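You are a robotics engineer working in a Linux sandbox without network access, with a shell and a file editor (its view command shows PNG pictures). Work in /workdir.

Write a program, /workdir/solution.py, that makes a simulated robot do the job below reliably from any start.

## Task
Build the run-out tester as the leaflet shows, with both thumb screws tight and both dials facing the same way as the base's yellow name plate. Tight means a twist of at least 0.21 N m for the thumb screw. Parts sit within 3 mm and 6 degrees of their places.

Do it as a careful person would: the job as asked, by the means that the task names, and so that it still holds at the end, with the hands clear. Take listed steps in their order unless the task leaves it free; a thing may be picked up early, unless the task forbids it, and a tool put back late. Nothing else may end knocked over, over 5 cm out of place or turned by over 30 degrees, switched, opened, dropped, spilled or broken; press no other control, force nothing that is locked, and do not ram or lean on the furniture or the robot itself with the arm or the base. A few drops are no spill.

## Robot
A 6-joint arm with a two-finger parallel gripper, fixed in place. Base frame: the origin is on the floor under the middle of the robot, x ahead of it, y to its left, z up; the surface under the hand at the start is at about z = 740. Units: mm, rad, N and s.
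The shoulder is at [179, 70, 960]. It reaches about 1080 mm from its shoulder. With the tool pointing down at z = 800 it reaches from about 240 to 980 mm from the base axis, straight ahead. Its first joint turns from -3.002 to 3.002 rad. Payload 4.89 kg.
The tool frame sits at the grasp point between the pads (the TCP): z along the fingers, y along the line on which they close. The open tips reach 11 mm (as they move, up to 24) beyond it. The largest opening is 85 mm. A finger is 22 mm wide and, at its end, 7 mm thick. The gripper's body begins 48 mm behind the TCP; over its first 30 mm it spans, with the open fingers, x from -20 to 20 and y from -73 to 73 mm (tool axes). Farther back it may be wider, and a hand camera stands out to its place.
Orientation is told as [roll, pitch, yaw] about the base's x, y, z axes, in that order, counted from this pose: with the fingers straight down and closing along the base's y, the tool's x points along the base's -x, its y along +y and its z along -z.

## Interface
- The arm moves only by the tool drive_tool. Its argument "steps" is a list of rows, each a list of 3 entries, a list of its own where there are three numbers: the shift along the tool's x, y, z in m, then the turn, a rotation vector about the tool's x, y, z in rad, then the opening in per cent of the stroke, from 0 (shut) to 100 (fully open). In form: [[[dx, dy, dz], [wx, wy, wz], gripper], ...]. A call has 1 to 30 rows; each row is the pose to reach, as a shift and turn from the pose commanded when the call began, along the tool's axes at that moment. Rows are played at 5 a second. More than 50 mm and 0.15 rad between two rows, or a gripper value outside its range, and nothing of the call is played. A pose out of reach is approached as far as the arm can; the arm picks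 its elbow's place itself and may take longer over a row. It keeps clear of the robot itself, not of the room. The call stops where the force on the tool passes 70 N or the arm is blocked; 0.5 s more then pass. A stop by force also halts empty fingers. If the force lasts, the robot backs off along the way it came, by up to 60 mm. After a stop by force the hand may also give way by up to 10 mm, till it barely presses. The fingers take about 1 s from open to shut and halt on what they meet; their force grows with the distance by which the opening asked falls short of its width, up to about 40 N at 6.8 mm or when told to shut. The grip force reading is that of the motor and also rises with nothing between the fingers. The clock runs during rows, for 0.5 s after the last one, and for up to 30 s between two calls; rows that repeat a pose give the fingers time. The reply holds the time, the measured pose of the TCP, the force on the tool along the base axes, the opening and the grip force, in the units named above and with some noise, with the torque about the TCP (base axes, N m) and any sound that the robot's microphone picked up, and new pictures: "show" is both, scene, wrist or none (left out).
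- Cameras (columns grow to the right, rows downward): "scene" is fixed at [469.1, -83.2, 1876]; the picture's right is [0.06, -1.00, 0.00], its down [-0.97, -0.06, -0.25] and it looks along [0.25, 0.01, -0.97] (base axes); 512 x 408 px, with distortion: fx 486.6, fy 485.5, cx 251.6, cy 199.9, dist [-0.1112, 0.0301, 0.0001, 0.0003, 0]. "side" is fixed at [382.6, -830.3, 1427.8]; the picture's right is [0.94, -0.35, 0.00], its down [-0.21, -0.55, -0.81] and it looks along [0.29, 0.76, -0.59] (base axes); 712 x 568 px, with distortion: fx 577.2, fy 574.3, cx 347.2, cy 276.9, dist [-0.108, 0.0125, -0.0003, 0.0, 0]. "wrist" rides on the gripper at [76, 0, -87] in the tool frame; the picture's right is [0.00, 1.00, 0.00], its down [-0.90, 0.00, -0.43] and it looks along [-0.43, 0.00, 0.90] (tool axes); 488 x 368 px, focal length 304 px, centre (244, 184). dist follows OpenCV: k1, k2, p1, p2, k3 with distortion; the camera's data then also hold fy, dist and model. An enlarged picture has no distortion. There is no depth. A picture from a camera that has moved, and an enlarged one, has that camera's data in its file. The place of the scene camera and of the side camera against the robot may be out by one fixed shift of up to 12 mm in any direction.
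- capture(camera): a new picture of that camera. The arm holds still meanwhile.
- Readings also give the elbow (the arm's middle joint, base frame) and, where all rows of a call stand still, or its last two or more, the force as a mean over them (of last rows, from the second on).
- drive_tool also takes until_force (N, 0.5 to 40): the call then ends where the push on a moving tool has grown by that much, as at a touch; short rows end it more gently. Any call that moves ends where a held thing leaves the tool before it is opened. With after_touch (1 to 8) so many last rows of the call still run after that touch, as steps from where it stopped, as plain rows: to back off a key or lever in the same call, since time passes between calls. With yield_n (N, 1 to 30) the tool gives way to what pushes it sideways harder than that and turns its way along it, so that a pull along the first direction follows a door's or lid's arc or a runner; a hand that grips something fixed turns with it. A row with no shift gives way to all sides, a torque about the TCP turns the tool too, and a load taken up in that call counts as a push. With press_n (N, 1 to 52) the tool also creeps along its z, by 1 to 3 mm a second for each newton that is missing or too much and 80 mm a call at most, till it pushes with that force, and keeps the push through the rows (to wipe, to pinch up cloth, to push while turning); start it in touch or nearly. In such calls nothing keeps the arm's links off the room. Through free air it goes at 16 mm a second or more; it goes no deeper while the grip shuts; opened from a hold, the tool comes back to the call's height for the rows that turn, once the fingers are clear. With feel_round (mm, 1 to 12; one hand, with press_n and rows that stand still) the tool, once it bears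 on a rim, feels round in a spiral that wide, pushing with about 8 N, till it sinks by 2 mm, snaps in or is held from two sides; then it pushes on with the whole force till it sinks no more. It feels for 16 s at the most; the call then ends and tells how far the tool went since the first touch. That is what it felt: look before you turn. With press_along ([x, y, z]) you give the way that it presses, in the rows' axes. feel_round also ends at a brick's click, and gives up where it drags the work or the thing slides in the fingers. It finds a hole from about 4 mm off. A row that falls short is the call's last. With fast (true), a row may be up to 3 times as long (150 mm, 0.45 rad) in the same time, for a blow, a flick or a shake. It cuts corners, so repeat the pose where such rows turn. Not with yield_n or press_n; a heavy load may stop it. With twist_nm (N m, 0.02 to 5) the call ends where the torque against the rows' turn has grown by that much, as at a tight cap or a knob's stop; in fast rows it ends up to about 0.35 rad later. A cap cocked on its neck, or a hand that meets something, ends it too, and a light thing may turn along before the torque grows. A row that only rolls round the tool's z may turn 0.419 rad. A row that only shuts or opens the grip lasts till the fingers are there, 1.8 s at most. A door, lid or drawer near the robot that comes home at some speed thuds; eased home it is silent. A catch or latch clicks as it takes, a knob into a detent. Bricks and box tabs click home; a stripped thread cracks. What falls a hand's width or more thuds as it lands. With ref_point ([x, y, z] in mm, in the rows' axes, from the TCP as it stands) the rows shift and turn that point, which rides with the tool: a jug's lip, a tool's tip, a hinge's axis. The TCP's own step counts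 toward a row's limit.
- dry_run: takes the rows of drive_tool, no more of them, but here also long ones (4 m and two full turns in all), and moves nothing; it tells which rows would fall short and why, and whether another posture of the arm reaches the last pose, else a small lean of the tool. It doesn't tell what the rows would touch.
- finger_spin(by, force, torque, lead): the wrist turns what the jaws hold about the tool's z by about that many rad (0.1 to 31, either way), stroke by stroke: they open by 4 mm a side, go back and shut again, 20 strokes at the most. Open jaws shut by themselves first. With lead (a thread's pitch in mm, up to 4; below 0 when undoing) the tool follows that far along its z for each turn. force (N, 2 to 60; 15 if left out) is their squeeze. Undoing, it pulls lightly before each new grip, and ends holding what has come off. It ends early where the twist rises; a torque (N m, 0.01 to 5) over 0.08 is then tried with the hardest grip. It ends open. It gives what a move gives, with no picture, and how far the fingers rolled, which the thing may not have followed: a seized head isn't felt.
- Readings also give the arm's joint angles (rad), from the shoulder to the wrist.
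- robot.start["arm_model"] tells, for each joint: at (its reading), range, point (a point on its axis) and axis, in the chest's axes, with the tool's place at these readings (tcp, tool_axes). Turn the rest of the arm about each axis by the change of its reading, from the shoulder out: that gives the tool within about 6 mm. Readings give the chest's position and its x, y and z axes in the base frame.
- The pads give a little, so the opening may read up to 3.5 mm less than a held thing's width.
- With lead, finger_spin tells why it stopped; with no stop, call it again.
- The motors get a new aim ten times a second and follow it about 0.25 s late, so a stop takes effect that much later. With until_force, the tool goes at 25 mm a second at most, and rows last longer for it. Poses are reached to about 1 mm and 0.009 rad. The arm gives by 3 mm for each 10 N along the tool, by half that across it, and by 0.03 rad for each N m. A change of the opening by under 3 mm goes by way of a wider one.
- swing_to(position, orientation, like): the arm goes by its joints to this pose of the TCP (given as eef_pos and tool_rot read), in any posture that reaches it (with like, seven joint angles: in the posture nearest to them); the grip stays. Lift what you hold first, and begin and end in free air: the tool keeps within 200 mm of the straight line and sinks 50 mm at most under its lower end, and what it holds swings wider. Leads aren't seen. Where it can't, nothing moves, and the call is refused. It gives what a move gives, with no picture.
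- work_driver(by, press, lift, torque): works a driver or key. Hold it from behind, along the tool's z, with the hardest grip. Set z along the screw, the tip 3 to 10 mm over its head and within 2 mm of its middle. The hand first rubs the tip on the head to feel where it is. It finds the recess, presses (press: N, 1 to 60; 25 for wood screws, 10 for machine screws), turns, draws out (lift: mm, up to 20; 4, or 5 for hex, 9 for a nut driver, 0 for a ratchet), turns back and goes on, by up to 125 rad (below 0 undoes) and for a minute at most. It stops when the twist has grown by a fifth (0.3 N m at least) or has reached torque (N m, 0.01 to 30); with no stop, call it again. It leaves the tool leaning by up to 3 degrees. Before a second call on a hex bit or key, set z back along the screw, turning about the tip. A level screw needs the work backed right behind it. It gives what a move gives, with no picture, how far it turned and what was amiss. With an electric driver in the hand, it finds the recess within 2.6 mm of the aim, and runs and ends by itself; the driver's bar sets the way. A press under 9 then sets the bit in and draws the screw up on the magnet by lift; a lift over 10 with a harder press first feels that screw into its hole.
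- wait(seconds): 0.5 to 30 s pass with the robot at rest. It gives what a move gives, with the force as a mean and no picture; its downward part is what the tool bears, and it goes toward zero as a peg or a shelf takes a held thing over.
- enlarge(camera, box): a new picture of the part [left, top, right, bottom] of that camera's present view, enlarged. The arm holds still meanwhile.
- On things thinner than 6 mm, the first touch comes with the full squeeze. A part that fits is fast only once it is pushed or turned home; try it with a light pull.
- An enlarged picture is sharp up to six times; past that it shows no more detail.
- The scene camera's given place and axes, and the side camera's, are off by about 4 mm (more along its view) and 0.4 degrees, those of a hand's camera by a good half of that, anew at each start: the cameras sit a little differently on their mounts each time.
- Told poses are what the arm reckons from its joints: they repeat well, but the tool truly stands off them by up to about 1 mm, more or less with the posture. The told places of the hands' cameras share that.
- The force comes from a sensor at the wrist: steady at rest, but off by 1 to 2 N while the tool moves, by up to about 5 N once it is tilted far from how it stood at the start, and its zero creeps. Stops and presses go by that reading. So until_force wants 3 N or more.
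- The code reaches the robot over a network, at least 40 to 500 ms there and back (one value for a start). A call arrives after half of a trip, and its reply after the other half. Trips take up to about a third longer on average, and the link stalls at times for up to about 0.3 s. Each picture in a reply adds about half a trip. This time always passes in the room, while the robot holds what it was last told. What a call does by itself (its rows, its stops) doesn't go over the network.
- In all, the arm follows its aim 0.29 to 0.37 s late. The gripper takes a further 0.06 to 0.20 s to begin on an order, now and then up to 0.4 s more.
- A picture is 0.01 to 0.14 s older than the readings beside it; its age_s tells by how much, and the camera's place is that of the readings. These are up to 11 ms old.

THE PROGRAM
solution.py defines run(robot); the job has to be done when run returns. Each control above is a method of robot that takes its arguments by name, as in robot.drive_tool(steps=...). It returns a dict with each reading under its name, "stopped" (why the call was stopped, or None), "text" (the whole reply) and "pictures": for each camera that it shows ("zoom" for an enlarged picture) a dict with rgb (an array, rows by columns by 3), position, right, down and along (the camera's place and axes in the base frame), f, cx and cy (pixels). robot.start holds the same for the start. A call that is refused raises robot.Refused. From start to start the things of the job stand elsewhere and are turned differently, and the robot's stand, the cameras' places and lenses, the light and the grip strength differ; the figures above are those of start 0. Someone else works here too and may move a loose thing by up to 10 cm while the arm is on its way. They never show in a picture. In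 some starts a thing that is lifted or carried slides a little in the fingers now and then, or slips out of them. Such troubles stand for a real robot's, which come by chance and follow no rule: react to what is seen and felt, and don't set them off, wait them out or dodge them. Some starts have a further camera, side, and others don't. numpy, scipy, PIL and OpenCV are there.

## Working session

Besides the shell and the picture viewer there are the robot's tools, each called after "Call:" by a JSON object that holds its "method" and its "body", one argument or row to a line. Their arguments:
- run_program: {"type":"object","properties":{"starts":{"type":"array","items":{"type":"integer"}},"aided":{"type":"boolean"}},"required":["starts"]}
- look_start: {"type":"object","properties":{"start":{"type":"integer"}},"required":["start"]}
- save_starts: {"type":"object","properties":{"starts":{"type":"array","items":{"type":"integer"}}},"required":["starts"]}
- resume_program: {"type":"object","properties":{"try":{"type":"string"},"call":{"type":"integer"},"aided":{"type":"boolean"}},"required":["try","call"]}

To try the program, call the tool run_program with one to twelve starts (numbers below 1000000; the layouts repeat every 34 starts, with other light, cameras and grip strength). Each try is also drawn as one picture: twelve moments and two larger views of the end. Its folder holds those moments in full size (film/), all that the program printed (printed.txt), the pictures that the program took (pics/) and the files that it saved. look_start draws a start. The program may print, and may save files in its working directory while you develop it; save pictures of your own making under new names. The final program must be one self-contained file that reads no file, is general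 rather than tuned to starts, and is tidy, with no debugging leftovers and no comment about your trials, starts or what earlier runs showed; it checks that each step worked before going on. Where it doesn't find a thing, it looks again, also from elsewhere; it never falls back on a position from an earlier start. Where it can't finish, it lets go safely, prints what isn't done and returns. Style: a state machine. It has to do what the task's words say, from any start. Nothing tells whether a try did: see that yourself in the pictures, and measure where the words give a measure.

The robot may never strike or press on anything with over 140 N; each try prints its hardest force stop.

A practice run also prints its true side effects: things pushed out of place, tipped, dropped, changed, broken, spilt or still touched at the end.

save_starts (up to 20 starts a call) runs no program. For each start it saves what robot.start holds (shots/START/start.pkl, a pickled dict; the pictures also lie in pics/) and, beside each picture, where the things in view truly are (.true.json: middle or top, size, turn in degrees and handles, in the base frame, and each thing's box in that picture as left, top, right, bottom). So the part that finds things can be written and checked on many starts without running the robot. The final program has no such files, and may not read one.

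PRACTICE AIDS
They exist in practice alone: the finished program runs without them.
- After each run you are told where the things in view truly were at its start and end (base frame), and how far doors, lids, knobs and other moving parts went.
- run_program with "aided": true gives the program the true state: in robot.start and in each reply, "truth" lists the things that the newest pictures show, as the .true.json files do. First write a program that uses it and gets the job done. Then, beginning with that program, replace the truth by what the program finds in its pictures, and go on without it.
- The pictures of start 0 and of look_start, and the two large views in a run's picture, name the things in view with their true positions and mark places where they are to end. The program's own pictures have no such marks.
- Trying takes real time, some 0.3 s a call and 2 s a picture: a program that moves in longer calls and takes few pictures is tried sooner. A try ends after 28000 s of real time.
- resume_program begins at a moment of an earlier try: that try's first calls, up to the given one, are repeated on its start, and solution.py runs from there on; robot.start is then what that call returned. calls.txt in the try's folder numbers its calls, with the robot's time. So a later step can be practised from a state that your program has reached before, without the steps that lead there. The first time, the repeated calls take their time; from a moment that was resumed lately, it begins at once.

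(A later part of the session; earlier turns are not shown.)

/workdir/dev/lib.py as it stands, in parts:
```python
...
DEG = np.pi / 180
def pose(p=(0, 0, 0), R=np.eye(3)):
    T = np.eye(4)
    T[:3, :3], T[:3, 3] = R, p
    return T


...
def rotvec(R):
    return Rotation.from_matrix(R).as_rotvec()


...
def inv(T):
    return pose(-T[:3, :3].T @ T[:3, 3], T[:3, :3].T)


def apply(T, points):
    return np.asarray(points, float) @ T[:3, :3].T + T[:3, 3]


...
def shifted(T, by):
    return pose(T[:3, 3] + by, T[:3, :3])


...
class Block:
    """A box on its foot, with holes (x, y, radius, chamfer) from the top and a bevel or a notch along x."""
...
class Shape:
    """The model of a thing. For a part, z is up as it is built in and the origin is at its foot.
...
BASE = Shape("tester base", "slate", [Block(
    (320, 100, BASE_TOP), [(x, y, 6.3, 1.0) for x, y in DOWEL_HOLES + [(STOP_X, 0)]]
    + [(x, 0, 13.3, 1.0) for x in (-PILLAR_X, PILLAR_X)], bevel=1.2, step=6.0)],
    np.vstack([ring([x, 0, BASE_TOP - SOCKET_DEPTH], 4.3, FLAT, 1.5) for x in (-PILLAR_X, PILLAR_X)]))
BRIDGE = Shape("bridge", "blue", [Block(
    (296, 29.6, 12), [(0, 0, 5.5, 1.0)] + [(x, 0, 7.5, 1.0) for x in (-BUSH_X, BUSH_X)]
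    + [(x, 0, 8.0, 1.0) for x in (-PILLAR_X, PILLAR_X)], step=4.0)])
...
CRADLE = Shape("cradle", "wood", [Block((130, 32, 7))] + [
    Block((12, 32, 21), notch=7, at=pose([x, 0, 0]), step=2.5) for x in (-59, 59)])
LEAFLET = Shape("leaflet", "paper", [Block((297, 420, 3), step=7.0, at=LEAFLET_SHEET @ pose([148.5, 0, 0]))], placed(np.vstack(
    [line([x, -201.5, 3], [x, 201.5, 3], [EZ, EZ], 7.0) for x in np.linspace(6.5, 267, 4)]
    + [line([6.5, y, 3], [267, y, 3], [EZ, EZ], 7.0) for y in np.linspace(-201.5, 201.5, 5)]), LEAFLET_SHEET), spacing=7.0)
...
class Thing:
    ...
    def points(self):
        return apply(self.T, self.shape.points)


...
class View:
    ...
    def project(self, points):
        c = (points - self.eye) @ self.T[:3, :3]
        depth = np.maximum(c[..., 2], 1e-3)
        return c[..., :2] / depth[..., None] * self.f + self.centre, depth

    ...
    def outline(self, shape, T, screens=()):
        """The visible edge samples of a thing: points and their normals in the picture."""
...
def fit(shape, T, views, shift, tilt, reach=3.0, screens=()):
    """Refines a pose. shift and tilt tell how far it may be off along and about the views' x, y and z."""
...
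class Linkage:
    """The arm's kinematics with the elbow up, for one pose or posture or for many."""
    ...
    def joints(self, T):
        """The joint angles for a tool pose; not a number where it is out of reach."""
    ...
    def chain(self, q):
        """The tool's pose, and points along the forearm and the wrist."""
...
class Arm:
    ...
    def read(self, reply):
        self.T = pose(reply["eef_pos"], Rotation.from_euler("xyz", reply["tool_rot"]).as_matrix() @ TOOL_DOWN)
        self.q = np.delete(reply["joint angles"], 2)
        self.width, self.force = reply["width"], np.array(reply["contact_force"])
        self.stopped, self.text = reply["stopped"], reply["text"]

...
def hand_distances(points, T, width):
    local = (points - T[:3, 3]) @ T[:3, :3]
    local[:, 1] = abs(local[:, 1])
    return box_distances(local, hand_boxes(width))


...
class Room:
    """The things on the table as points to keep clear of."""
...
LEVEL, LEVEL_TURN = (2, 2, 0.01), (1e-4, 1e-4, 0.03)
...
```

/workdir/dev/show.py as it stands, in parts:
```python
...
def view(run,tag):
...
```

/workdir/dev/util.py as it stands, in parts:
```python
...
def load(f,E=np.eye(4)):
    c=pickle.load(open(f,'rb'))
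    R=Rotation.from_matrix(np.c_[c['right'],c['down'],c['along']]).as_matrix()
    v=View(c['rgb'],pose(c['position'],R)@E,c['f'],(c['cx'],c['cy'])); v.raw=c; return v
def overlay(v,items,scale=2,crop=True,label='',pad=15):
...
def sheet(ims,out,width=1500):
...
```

View /tmp/a.png

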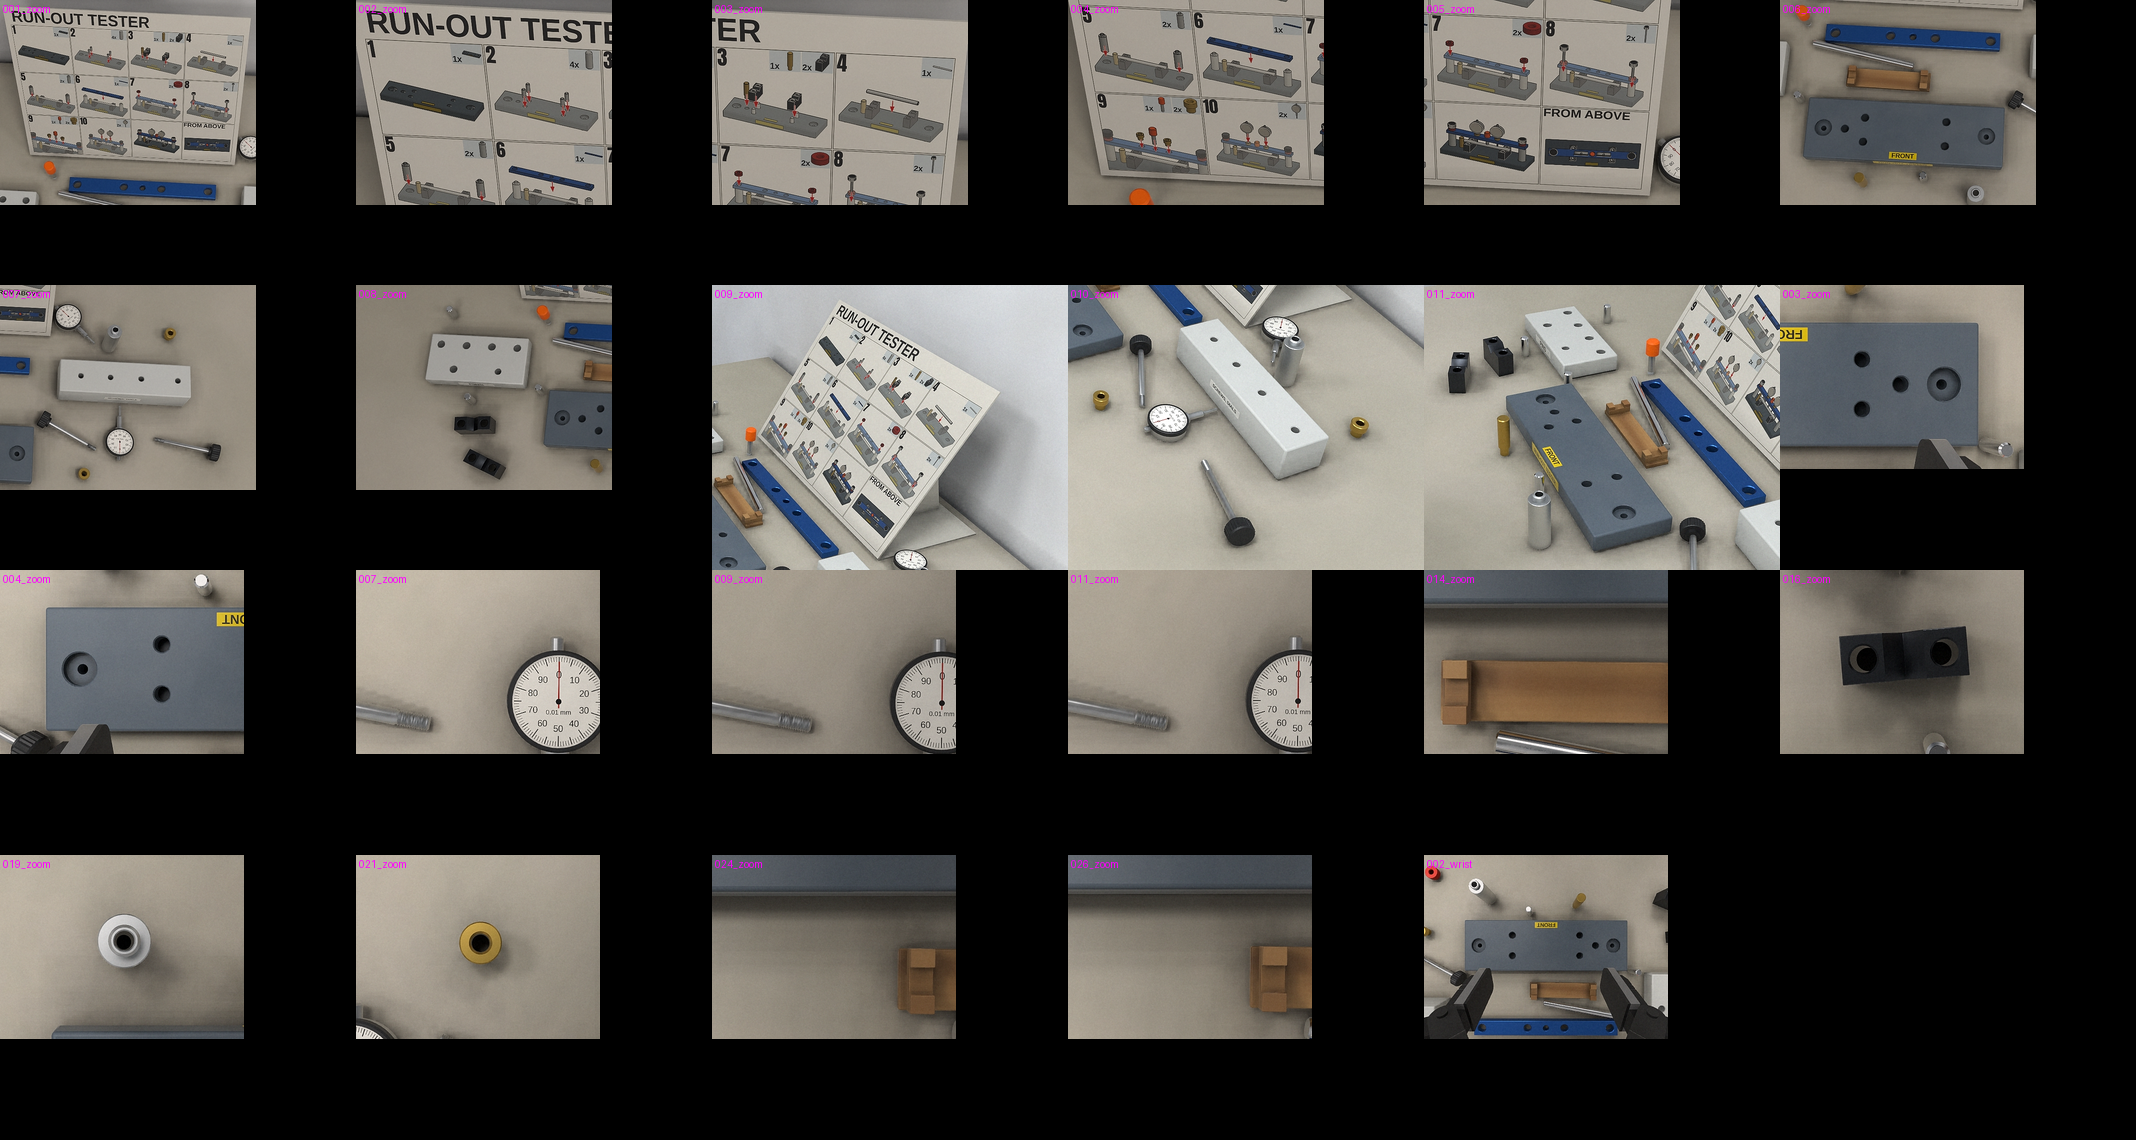

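```bash
cd /workdir/dev && cat > /tmp/s.py <<'E'
from show import *
ims=[]
for run,tag in (('009_start5','p043'),('009_start5','p044'),('009_start5','p045'),('009_start3','p028'),('009_start0','p057')):
    v=view(run,tag); im=(255*(v.rgb/255.)**0.7).astype(np.uint8)
    for t in v.things:
        if t.shape is LEAFLET: continue
        p,_=v.outline(t.shape,t.T)
        for a,b in v.project(p)[0]: cv2.circle(im,(int(a*8-4),int(b*8-4)),6,(0,255,0),-1,cv2.LINE_AA,3)
    ims.append(im)
sheet(ims,'/tmp/a.png',1480)
E
cp /tmp/s.py s.py; python3 s.py
```

```text
(no output)
```

View /tmp/a.png

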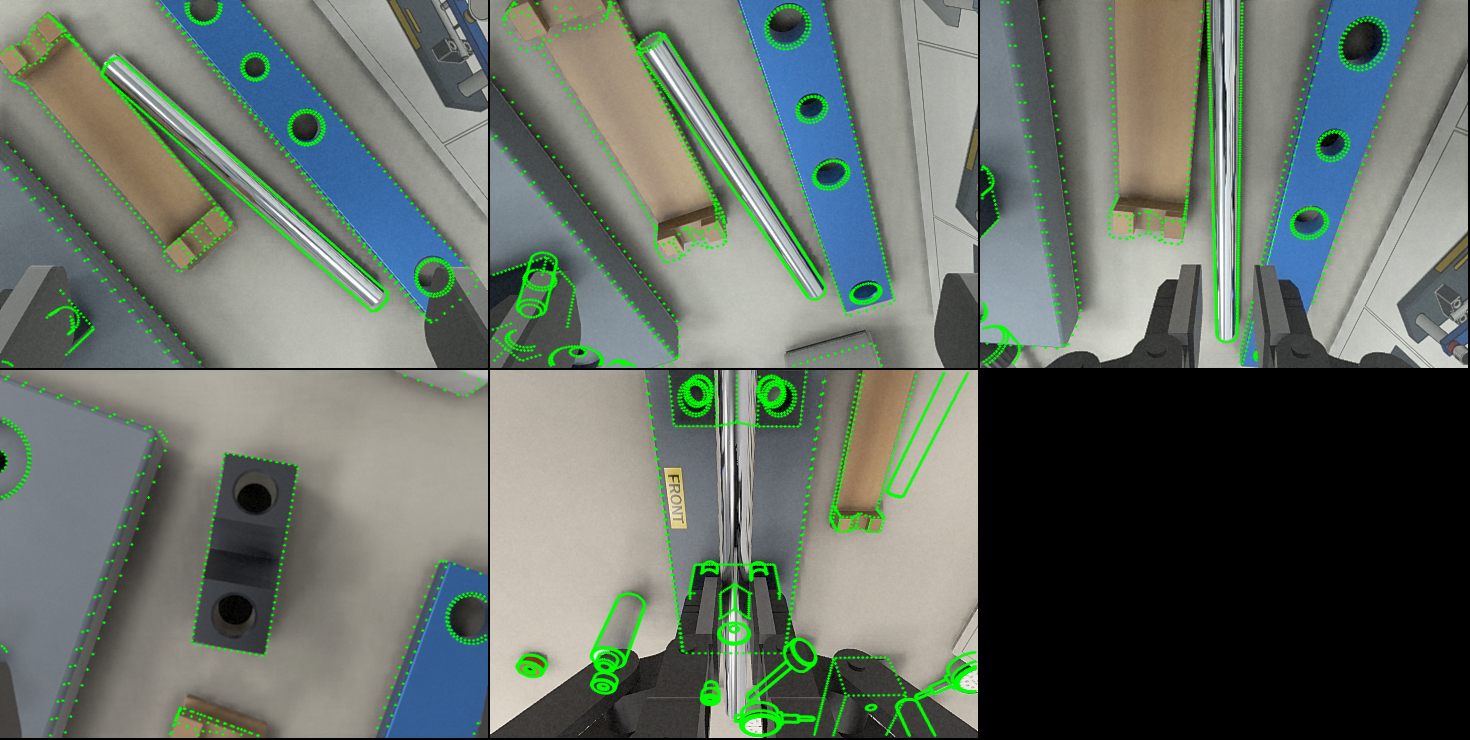

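```bash
cd /workdir && grep -n -A22 '^== look 7:test bar test bar  call 169' runs/009_start5/log.txt | cut -c1-250; grep -A12 '^== pick 7' runs/009_start0/log.txt | tail -9| cut -c1-200; grep -B3 -A1 'forearm' runs/009_start3/log.txt runs/009_start0/log.txt | cut -c1-420
```

```text
309:== look 7:test bar test bar  call 169 real 489
310-   #170 drive 12  t381 [809.9, -213.9, 887.8] F [1.8, 0.8, -0.3] w 85.20  
311-   photo p043 #171 f 518
312-   find test bar 0.78 [ 831.07 -186.    746.  ] z [-0.15  0.99 -0.  ]
313-   fit look test bar score 0.75 n 368 moved [ 0.05 -0.33 -0.  ] rot [-0. -0. -0.] at [ 831.12 -186.33  746.  ]
314-   #172 drive 12  t386 [839.3, -119.7, 875.2] F [0.8, 0.1, 0.0] w 85.20  
315-   photo p044 #173 f 523
316-   fit look test bar score 0.71 n 744 moved [ 0.08  0.13 -0.  ] rot [0.   0.   0.05] at [ 831.2 -186.2  746. ]
317-   leaning 0.74 moved [-0.03  0.12 -1.05] rot [ 0.56  0.08 -0.  ]
318-== plan 7:test bar test bar  call 173 real 500
319-   move cost 6.02 w 12 open 18 take 3.93 tilt 7 G [-0.99  0.   -0.13 22.2   0.   87.9 ] 
320-== pick 7:test bar test bar  call 173 real 504
321-   #174 drive 9  t396 [831.3, -185.7, 823.6] F [1.0, 1.1, -0.3] w 18.00  
322-   photo p045 #175 f 377
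323-   fit pick test bar score 0.71 n 332 moved [-0.95  1.34 -0.  ] rot [ 0.    0.   -0.11] at [ 830.26 -184.85  745.99]
324-   #176 drive 1  t398 [830.6, -185.1, 802.6] F [0.4, 0.3, 0.5] w 18.00  
325-   #177 drive 10 {'until_force': 6} t400 [830.3, -185.1, 777.0] F [1.2, 0.9, 1.5] w 18.00 stopped in row 9: TOUCH ["stopped in row 9: the force on the tool changed by as much as was asked; the commanded pose now lies on the row's line, as far alo
326-!! setback the fingers met something
327-   #178 drive 10  t403 [830.4, -185.0, 831.9] F [0.2, 0.9, 0.0] w 18.00  
328-== look 7:test bar test bar  call 178 real 514
329-   #179 drive 11  t406 [820.5, -215.2, 888.6] F [1.3, 0.8, 0.0] w 84.80  
330-   photo p046 #180 f 432
331-   find test bar 0.77 [ 831.   -185.73  746.  ] z [-0.15  0.99  0.  ]
   #218 drive 1  t537 [883.9, 97.1, 802.8] F [-0.5, 0.0, -0.5] w 28.50  ['hardest press of base, trunk or arm so far: 46 N']
   #219 drive 10 {'until_force': 6} t540 [883.6, 97.4, 768.2] F [-0.1, 0.3, -0.7] w 28.50  ['hardest press of base, trunk or arm so far: 46 N']
   #220 drive 1  t542 [883.5, 97.4, 768.3] F [-0.4, 0.1, -0.5] w 12.10  ['hardest press of base, trunk or arm so far: 46 N']
   #221 drive 10  t545 [884.0, 97.4, 823.1] F [0.3, 0.3, -2.5] w 12.10  ['hardest press of base, trunk or arm so far: 46 N']
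== carry 7:test bar test bar  call 221 real 628
   #222 drive 23  t551 [764.8, 30.7, 923.2] F [-0.1, 0.5, -1.7] w 12.10  ['hardest press of base, trunk or arm so far: 46 N']
   #223 drive 10  t554 [747.8, 14.1, 885.0] F [-0.2, 0.0, -1.8] w 12.10  ['hardest press of base, trunk or arm so far: 46 N']
   photo p057 #224 f 304
   fit carry tester base score 0.29 n 298 moved [-0.17 -0.52 -0.  ] rot [ 0.   -0.   -0.18] at [747.72  14.7  754.21]
runs/009_start3/log.txt-   photo p047 #191 f 863
runs/009_start3/log.txt-   fit pick vee block score 0.67 n 152 moved [ 0.09 -0.18 -0.05] rot [-0.   -0.    0.01] at [548.36 218.95 756.95]
runs/009_start3/log.txt-   #192 drive 1  t496 [537.0, 221.4, 798.0] F [-1.1, 0.5, -0.3] w 78.30  
runs/009_start3/log.txt:   #193 drive 10 {'until_force': 6} t500 [538.1, 221.6, 782.5] F [-1.5, 0.7, -0.9] w 78.30 stopped in row 10: the arm was blocked (forearm on something outside); the commanded pose is now the measured one ['the forearm leant on something, up to 71 N', 'hardest press of base, trunk or arm so far: 70 N', 'stops so far: 1', 'stopped in row 10: the arm was blocked (forearm on something outside); t
runs/009_start3/log.txt-!! setback the fingers met something
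--
runs/009_start0/log.txt-   photo p029 #107 f 848
runs/009_start0/log.txt-   fit pick vee block score 0.66 n 152 moved [-0.98  0.14 -0.03] rot [-0.   -0.   -0.05] at [658.26 274.45 756.97]
runs/009_start0/log.txt-   #108 drive 1  t271 [646.8, 279.1, 795.9] F [-0.2, 0.2, 1.5] w 78.40  
runs/009_start0/log.txt:   #109 drive 10 {'until_force': 6} t274 [646.3, 279.3, 761.9] F [-0.1, 1.0, 0.6] w 78.40  ['the forearm leant on something, up to 46 N', 'hardest press of base, trunk or arm so far: 46 N']
runs/009_start0/log.txt:   #110 drive 1  t276 [646.7, 279.7, 761.8] F [-0.3, 0.9, 1.0] w 62.00  ['the forearm leant on something, up to 25 N', 'hardest press of base, trunk or arm so far: 46 N']
runs/009_start0/log.txt:   #111 drive 10  t279 [646.9, 279.9, 815.4] F [-0.2, 0.8, -2.8] w 62.00  ['the forearm leant on something, up to 21 N', 'hardest press of base, trunk or arm so far: 46 N']
runs/009_start0/log.txt-== carry 4:vee block vee block aside call 111 real 329
```

```bash
cd /workdir/dev && cat > s.py <<'E'
from show import *
ims=[]
for run,tag in (('009_start5','p043'),('009_start5','p044'),('009_start5','p045'),('009_start0','p057')):
    v=view(run,tag); im=(255*(v.rgb/255.)**0.7).astype(np.uint8)
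    t=[t for t in v.things if t.shape is CRADLE][0]
    uv=v.project(t.points)[0]; lo=np.clip(uv.min(0)-15,0,None).astype(int); hi=(uv.max(0)+15).astype(int)
    im=cv2.resize(im[lo[1]:hi[1],lo[0]:hi[0]],None,fx=2.2,fy=2.2,interpolation=cv2.INTER_CUBIC)
    ims.append(im)
ims.append(cv2.imread('/workdir/runs/004_start0/pics/014_zoom.png')[...,::-1])
ims.append(cv2.imread('/workdir/runs/004_start0/pics/026_zoom.png')[:,250:,::-1])
ims.append(cv2.resize(cv2.imread('/workdir/runs/003_start0/pics/011_zoom.png')[190:390,190:400,::-1],None,fx=2,fy=2))
sheet(ims,'/tmp/a.png',1700)
E
python3 s.py
```

```text
(no output)
```

View /tmp/a.png

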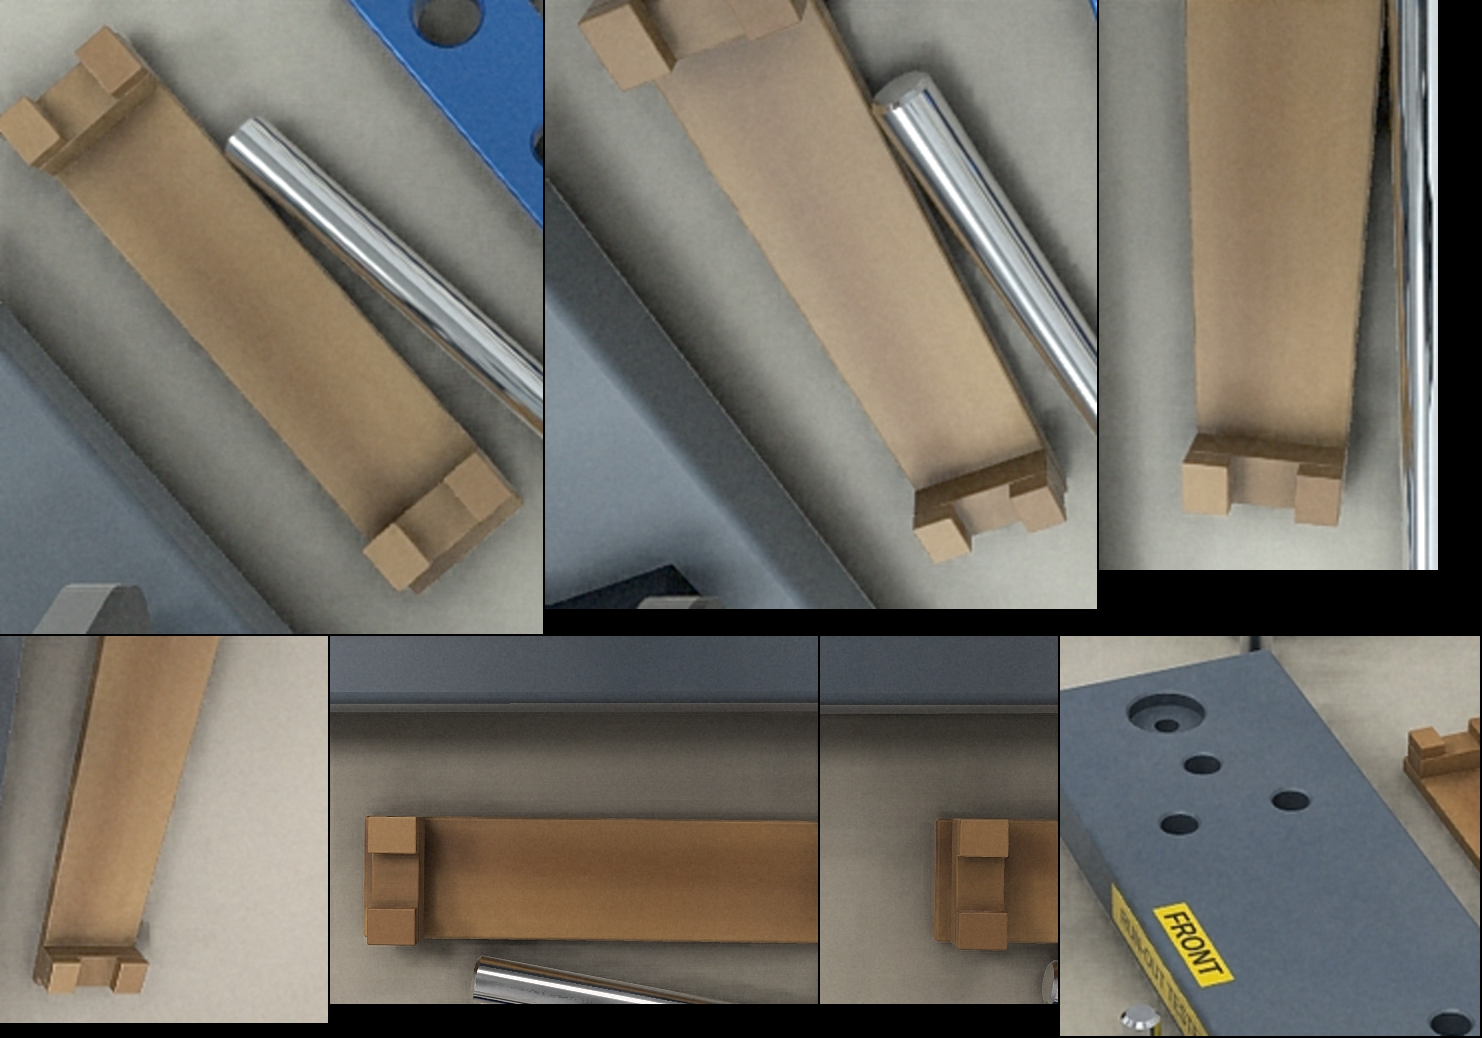

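```bash
cd /workdir/dev && cat > s.py <<'E'
from show import *
vs=[view('009_start5',t) for t in ('p043','p044','p045','p046','p047','p048')]
v=vs[2]
T=shifted(v.d['tool'],[830.3,-185.1,777.0]-v.d['tool'][:3,3])
for t in v.things:
    if t.shape in (CRADLE,BRIDGE,BASE):
        d=hand_distances(t.points,T,18); print(t.shape.name,d.min(),apply(inv(T),t.points[d.argmin()]),t.points[d.argmin()])
        if t.shape is not CRADLE:
            f=fit(t.shape,t.T,vs,(2,2,.01),LEVEL_TURN,3.0); print('  refit',f.score,f.T[:3,3]-t.T[:3,3],rotvec(f.T[:3,:3]@t.T[:3,:3].T)/DEG, hand_distances(apply(f.T,t.shape.points),T,18).min())
print([(x['name'],x.get('middle'),x.get('size'),x.get('turn')) for x in v.d['truth'] if 'bridge' in x['name'] or 'bar' in x['name']])
def mk(p):
    L,W,t,x,bl,h,H,cw,cl=p
    return Shape('c','wood',[Block((L,W,t))]+[Block((bl,W,h),at=pose([s*x,0,0]),step=2.) for s in (-1,1)]+[Block((cl,cw,H-h),at=pose([s*x,u*(W-cw)/2,h]),step=2.) for s in (-1,1) for u in (-1,1)],spacing=8.)
p=np.array([132,31,5,59,12,16,22,9,12.]); Tc=[t for t in v.things if t.shape is CRADLE][0].T
def ev(p,Tc):
    f=fit(mk(p),Tc,vs,(2,2,.01),LEVEL_TURN,1.5); return f
Tc=fit(mk(p),Tc,vs,(2,2,.01),LEVEL_TURN,3).T
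best=ev(p,Tc)
for step in (2,1,.5):
  for i in range(len(p)):
    for s in (1,-1):
        while True:
            q=p.copy(); q[i]+=s*step; f=ev(q,best.T)
            if f.score>best.score+.002: p,best=q,f
            else: break
  print(p,best.score)
print(hand_distances(apply(best.T,mk(p).points),T,18).min())
sheet([overlay(w,[(mk(p),best.T)],2) for w in vs[:3]],'/tmp/a.png')
E
time python3 s.py
```

```text
tester base 39.53910342354782 [ 19.73 -74.77   9.34] [ 753.71 -177.61  764.94]
  refit 0.28872208440566677 [-0.54  0.21 -0.  ] [0.   0.   0.17] 39.83910002633902
bridge 7.265375560810515 [-12.68  23.09  26.96] [ 855.53 -197.72  752.  ]
  refit 0.5114771488990042 [ 0.08  1.37 -0.  ] [ 0.    0.   -0.03] 7.247945050348464
cradle 1.5219758952167943 [  2.08 -18.02  15.81] [ 812.51 -187.67  761.  ]
[('test bar', None, [176.0, 12.0, 12.0], None), ('bridge pillar', None, [26.0, 26.0, 73.0], None), ('bridge pillar', None, [26.0, 26.0, 73.0], None), ('tester bridge', None, [296.0, 30.0, 12.0], None)]
[132.  31.   7.  59.  12.  18.  18.   9.  12.] 0.5246323031358572
[131.  31.   5.  60.  12.  18.  18.   9.  12.] 0.5793046671841489
[131.   31.5   5.   60.   12.   18.   18.    9.   12. ] 0.6241955309296481
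0.552855388221893
real	0m9.719s
user	0m8.480s
sys	0m0.062s
```

```bash
cd /workdir/dev && python3 - <<'E'
s=open('s.py').read()
s=s.replace("p=np.array([132,31,5,59,12,16,22,9,12.])","p=np.array([132,31.5,5,60,12,14,19,9,12.])").replace("f=ev(q,best.T)\n","f=ev(q,best.T) if q[6]-q[5]>2.9 else best\n").replace("for step in (2,1,.5)","for step in (2,1,.5,1,.5)")
open('s.py','w').write(s)
E
python3 s.py | tail -4
```

```text
[132.   31.5   5.   60.   12.   13.   18.    9.   11.5] 0.5936835688828666
[132.   31.5   5.   60.   12.   13.   18.    9.   11.5] 0.5936835688828666
[132.   31.5   5.   60.   12.   13.   18.    9.   11.5] 0.5936835688828666
0.5465118321072531
```

View /tmp/a.png

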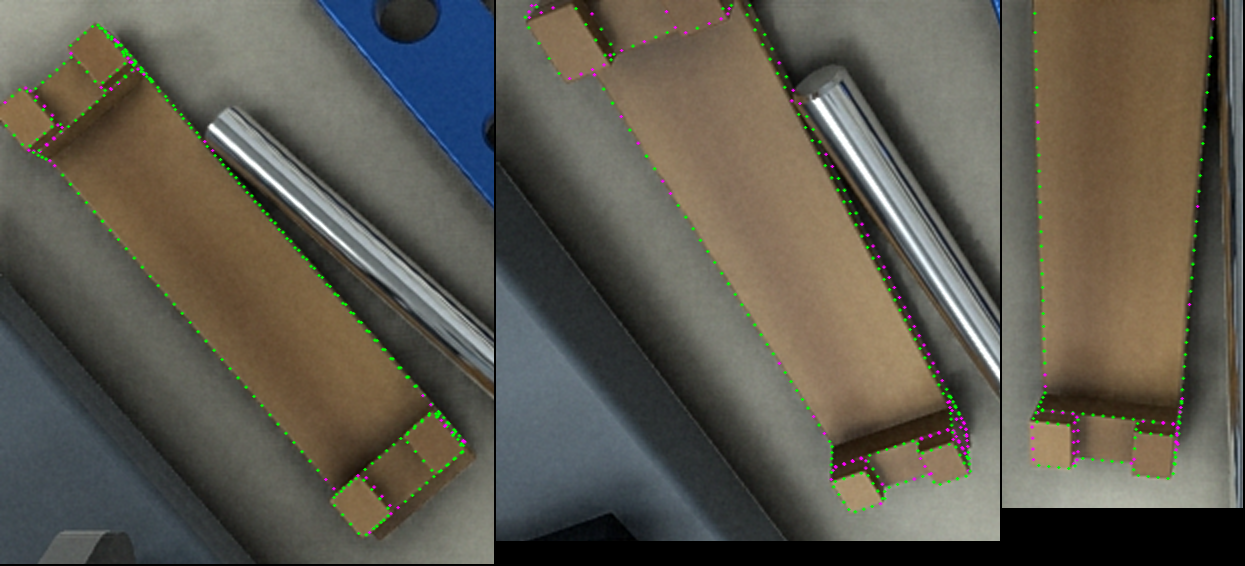

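```bash
cd /workdir && grep -A18 '^== look 7:test bar test bar  call 214' runs/009_start5/log.txt | tail -9 | cut -c1-150; python3 - <<'E'
import json,glob
for s in (7,9,13,15,4,6,14,17,2):
    f=sorted(glob.glob(f'/workdir/shots/{s}/pics/*scene.true.json'))[0]
    d=json.load(open(f)); d=d if isinstance(d,list) else d.get('things',d)
    print(s,[{k:v for k,v in x.items() if k not in('box','name','size')} for x in d if x['name']=='test bar'])
E
cd dev; cat > s.py <<'E'
from show import *
import re
def mk(p):
    L,W,t,x,bl,h,H,cw,cl=p
    return Shape('c','wood',[Block((L,W,t))]+[Block((bl,W,h),at=pose([s*x,0,0]),step=2.) for s in (-1,1)]+[Block((cl,cw,H-h),at=pose([s*x,u*(W-cw)/2,h]),step=2.) for s in (-1,1) for u in (-1,1)],spacing=2.)
C=mk([140,31.5,5,60,12,13,18,9,12.])
vs=[view('009_start5',t) for t in ('p043','p044','p045','p046','p047','p048')]
Tc=fit(C,[t for t in vs[0].things if t.shape is CRADLE][0].T,vs,(2,2,.01),LEVEL_TURN,3); print(Tc.score)
Tb=fit(BRIDGE,[t for t in vs[0].things if t.shape is BRIDGE][0].T,vs,(2,2,.01),LEVEL_TURN,3).T
L=open('/workdir/runs/009_start5/log.txt').read().split('\n')
for i,l in enumerate(L):
    if 'fingers met' in l:
        p=eval('['+L[i-1].split('[')[1].split(']')[0]+']'); tag=L[i-4].split()[1]; v=view('009_start5',tag)
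        T=pose(p,v.d['tool'][:3,:3])
        o=[]
        for P in (apply(Tc.T,C.points),apply(Tb,BRIDGE.points)):
            d=hand_distances(P,T,v.d['width']); o+=[d.min(),*apply(inv(T),P[d.argmin()])]
        print(tag,p,v.d['width'],np.round(o,1))
E
python3 s.py
```

```text
   move cost 5.07 w 12 open 18 take 3.96 tilt 1 G [-1.  0. -0. 19.  0. 85.] 
== pick 7:test bar test bar  call 218 real 646
   #219 drive 7  t527 [831.4, -188.3, 822.0] F [1.0, 0.9, 0.2] w 18.00  
   photo p060 #220 f 350
   fit pick test bar score 0.70 n 361 moved [-0.32 -2.   -0.01] rot [-0.   -0.    0.05] at [ 830.92 -186.97  748.  ]
   #221 drive 1  t528 [831.6, -191.0, 801.6] F [1.1, 0.5, 0.4] w 18.00  
   #222 drive 10 {'until_force': 6} t530 [831.3, -189.9, 777.1] F [0.8, 1.7, 1.4] w 18.00 stopped in row 8: TOUCH ["stopped in row 8: the force on the
!! setback the fingers met something
   #223 drive 10  t533 [831.3, -189.9, 831.7] F [1.0, 0.8, -0.9] w 18.00  
7 [{'centre': [791.0, 8.0, 760.0], 'yaw': -83.0, 'tilt': 7, 'foot_top_z': [753.0, 767.0]}]
9 [{'centre': [699.0, -35.0, 760.0], 'yaw': -90.0, 'tilt': 7, 'foot_top_z': [753.0, 767.0]}]
13 [{'centre': [796.0, 64.0, 753.0], 'yaw': -165.0, 'tilt': 7, 'foot_top_z': [741.0, 766.0]}]
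15 [{'centre': [927.0, 32.0, 757.0], 'yaw': 117.0, 'tilt': 3, 'foot_top_z': [746.0, 768.0]}]
4 [{'centre': [793.0, -73.0, 758.0], 'yaw': 87.0, 'tilt': 0, 'foot_top_z': [752.0, 764.0]}]
6 [{'centre': [821.0, -105.0, 758.0], 'yaw': -78.0, 'tilt': 0, 'foot_top_z': [752.0, 764.0]}]
14 [{'centre': [926.0, -86.0, 758.0], 'yaw': -91.0, 'tilt': 0, 'foot_top_z': [752.0, 764.0]}]
17 [{'centre': [881.0, 115.0, 758.0], 'yaw': 80.0, 'tilt': 0, 'foot_top_z': [752.0, 764.0]}]
2 [{'centre': [914.0, -87.0, 746.0], 'yaw': 86.0, 'tilt': 112, 'foot_top_z': [738.0, 754.0]}]
0.5860772237058625
p045 [830.3, -185.1, 777.0] 18.0 [  0.6   2.9 -17.1  18.7   7.2 -11.3  23.3  26.8]
p048 [831.0, -184.9, 777.2] 18.0 [  1.2   3.6 -17.7  24.    6.7 -11.3  22.7  26.9]
p051 [830.7, -184.8, 776.9] 18.0 [  0.9   3.4 -17.4  23.7   6.8 -11.7  22.9  26.7]
p054 [830.6, -185.2, 777.0] 17.7 [  0.9   3.7 -17.3  23.7   7.1 -11.3  23.1  26.7]
p057 [830.4, -184.9, 777.2] 18.0 [  0.6   3.6 -17.1  23.9   7.2 -11.4  23.2  27. ]
p060 [831.3, -189.9, 777.1] 18.0 [  0.8   5.1 -17.3  24.2   6.5 -13.2  22.6  25. ]
p063 [831.2, -184.8, 777.0] 18.4 [  1.2   3.5 -17.9  23.8   6.3 -11.6  22.5  26.7]
p066 [831.1, -184.4, 777.0] 17.7 [  1.5   3.1 -17.9  23.8   6.6 -12.   22.4  26.8]
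p069 [831.7, -185.0, 777.0] 18.4 [  1.6   3.6 -18.3  23.8   5.9 -11.2  22.1  26.6]
p072 [831.1, -184.5, 776.9] 18.0 [  1.4   3.1 -17.9  23.7   6.4 -12.1  22.4  26.7]
p075 [831.1, -185.0, 777.0] 18.0 [  1.3   3.6 -17.8  23.7   6.5 -11.5  22.5  26.7]
```

```bash
cd /workdir/dev; cat > s.py <<'E'
from show import *
L=Linkage(np.array([60,0,960.]))
for run,tag,p in (('009_start3','p047',[538.1,221.6,782.5]),('009_start0','p029',[646.3,279.3,761.9])):
    v=view(run,tag); T=pose(p,v.d['tool'][:3,:3]); q=L.joints(T); links=L.chain(q)[1]
    print(q,T[:3,2]); print(links[[0,1,2,8,9,10,11,12,13,14,15,16]].round(0).tolist())
    r=Room(L,v.things); print(r.tree.query(links)[0].round(0))
E
python3 s.py; grep -o 'shelf[^"]*' -r ../runs/009_start3/printed.txt | head -3; tail -5 ../runs/009_start3/calls.txt | cut -c1-200
```

```text
[ 0.41  0.94  2.32  4.21  2.1  -2.8 ] [ 0.85 -0.18 -0.5 ]
[[334.0, 120.0, 821.0], [339.0, 122.0, 877.0], [345.0, 125.0, 933.0], [338.0, 110.0, 821.0], [316.0, 161.0, 821.0], [298.0, 202.0, 821.0], [276.0, 252.0, 821.0], [306.0, 254.0, 862.0], [339.0, 268.0, 913.0], [323.0, 268.0, 909.0], [371.0, 257.0, 881.0], [401.0, 251.0, 863.0]]
[156. 185. 225. 271. 320. 370. 418. 467. 150. 189. 196. 175. 177. 194. 197. 165. 153.]
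[ 0.49  0.99  1.91  3.73  2.3  -2.59] [ 0.8  -0.33 -0.5 ]
[[456.0, 210.0, 810.0], [445.0, 204.0, 865.0], [433.0, 197.0, 919.0], [461.0, 201.0, 810.0], [435.0, 250.0, 810.0], [414.0, 289.0, 810.0], [389.0, 338.0, 810.0], [424.0, 344.0, 847.0], [461.0, 364.0, 893.0], [444.0, 364.0, 890.0], [489.0, 345.0, 861.0], [517.0, 333.0, 844.0]]
[188. 217. 255. 299. 346. 396. 444. 492. 186. 204. 228. 265. 244. 238. 250. 193. 158.]
397 976.6 s drive_tool
398 978.0 s drive_tool
399 981.0 s drive_tool
400 986.1 s drive_tool
401 986.5 s enlarge
```

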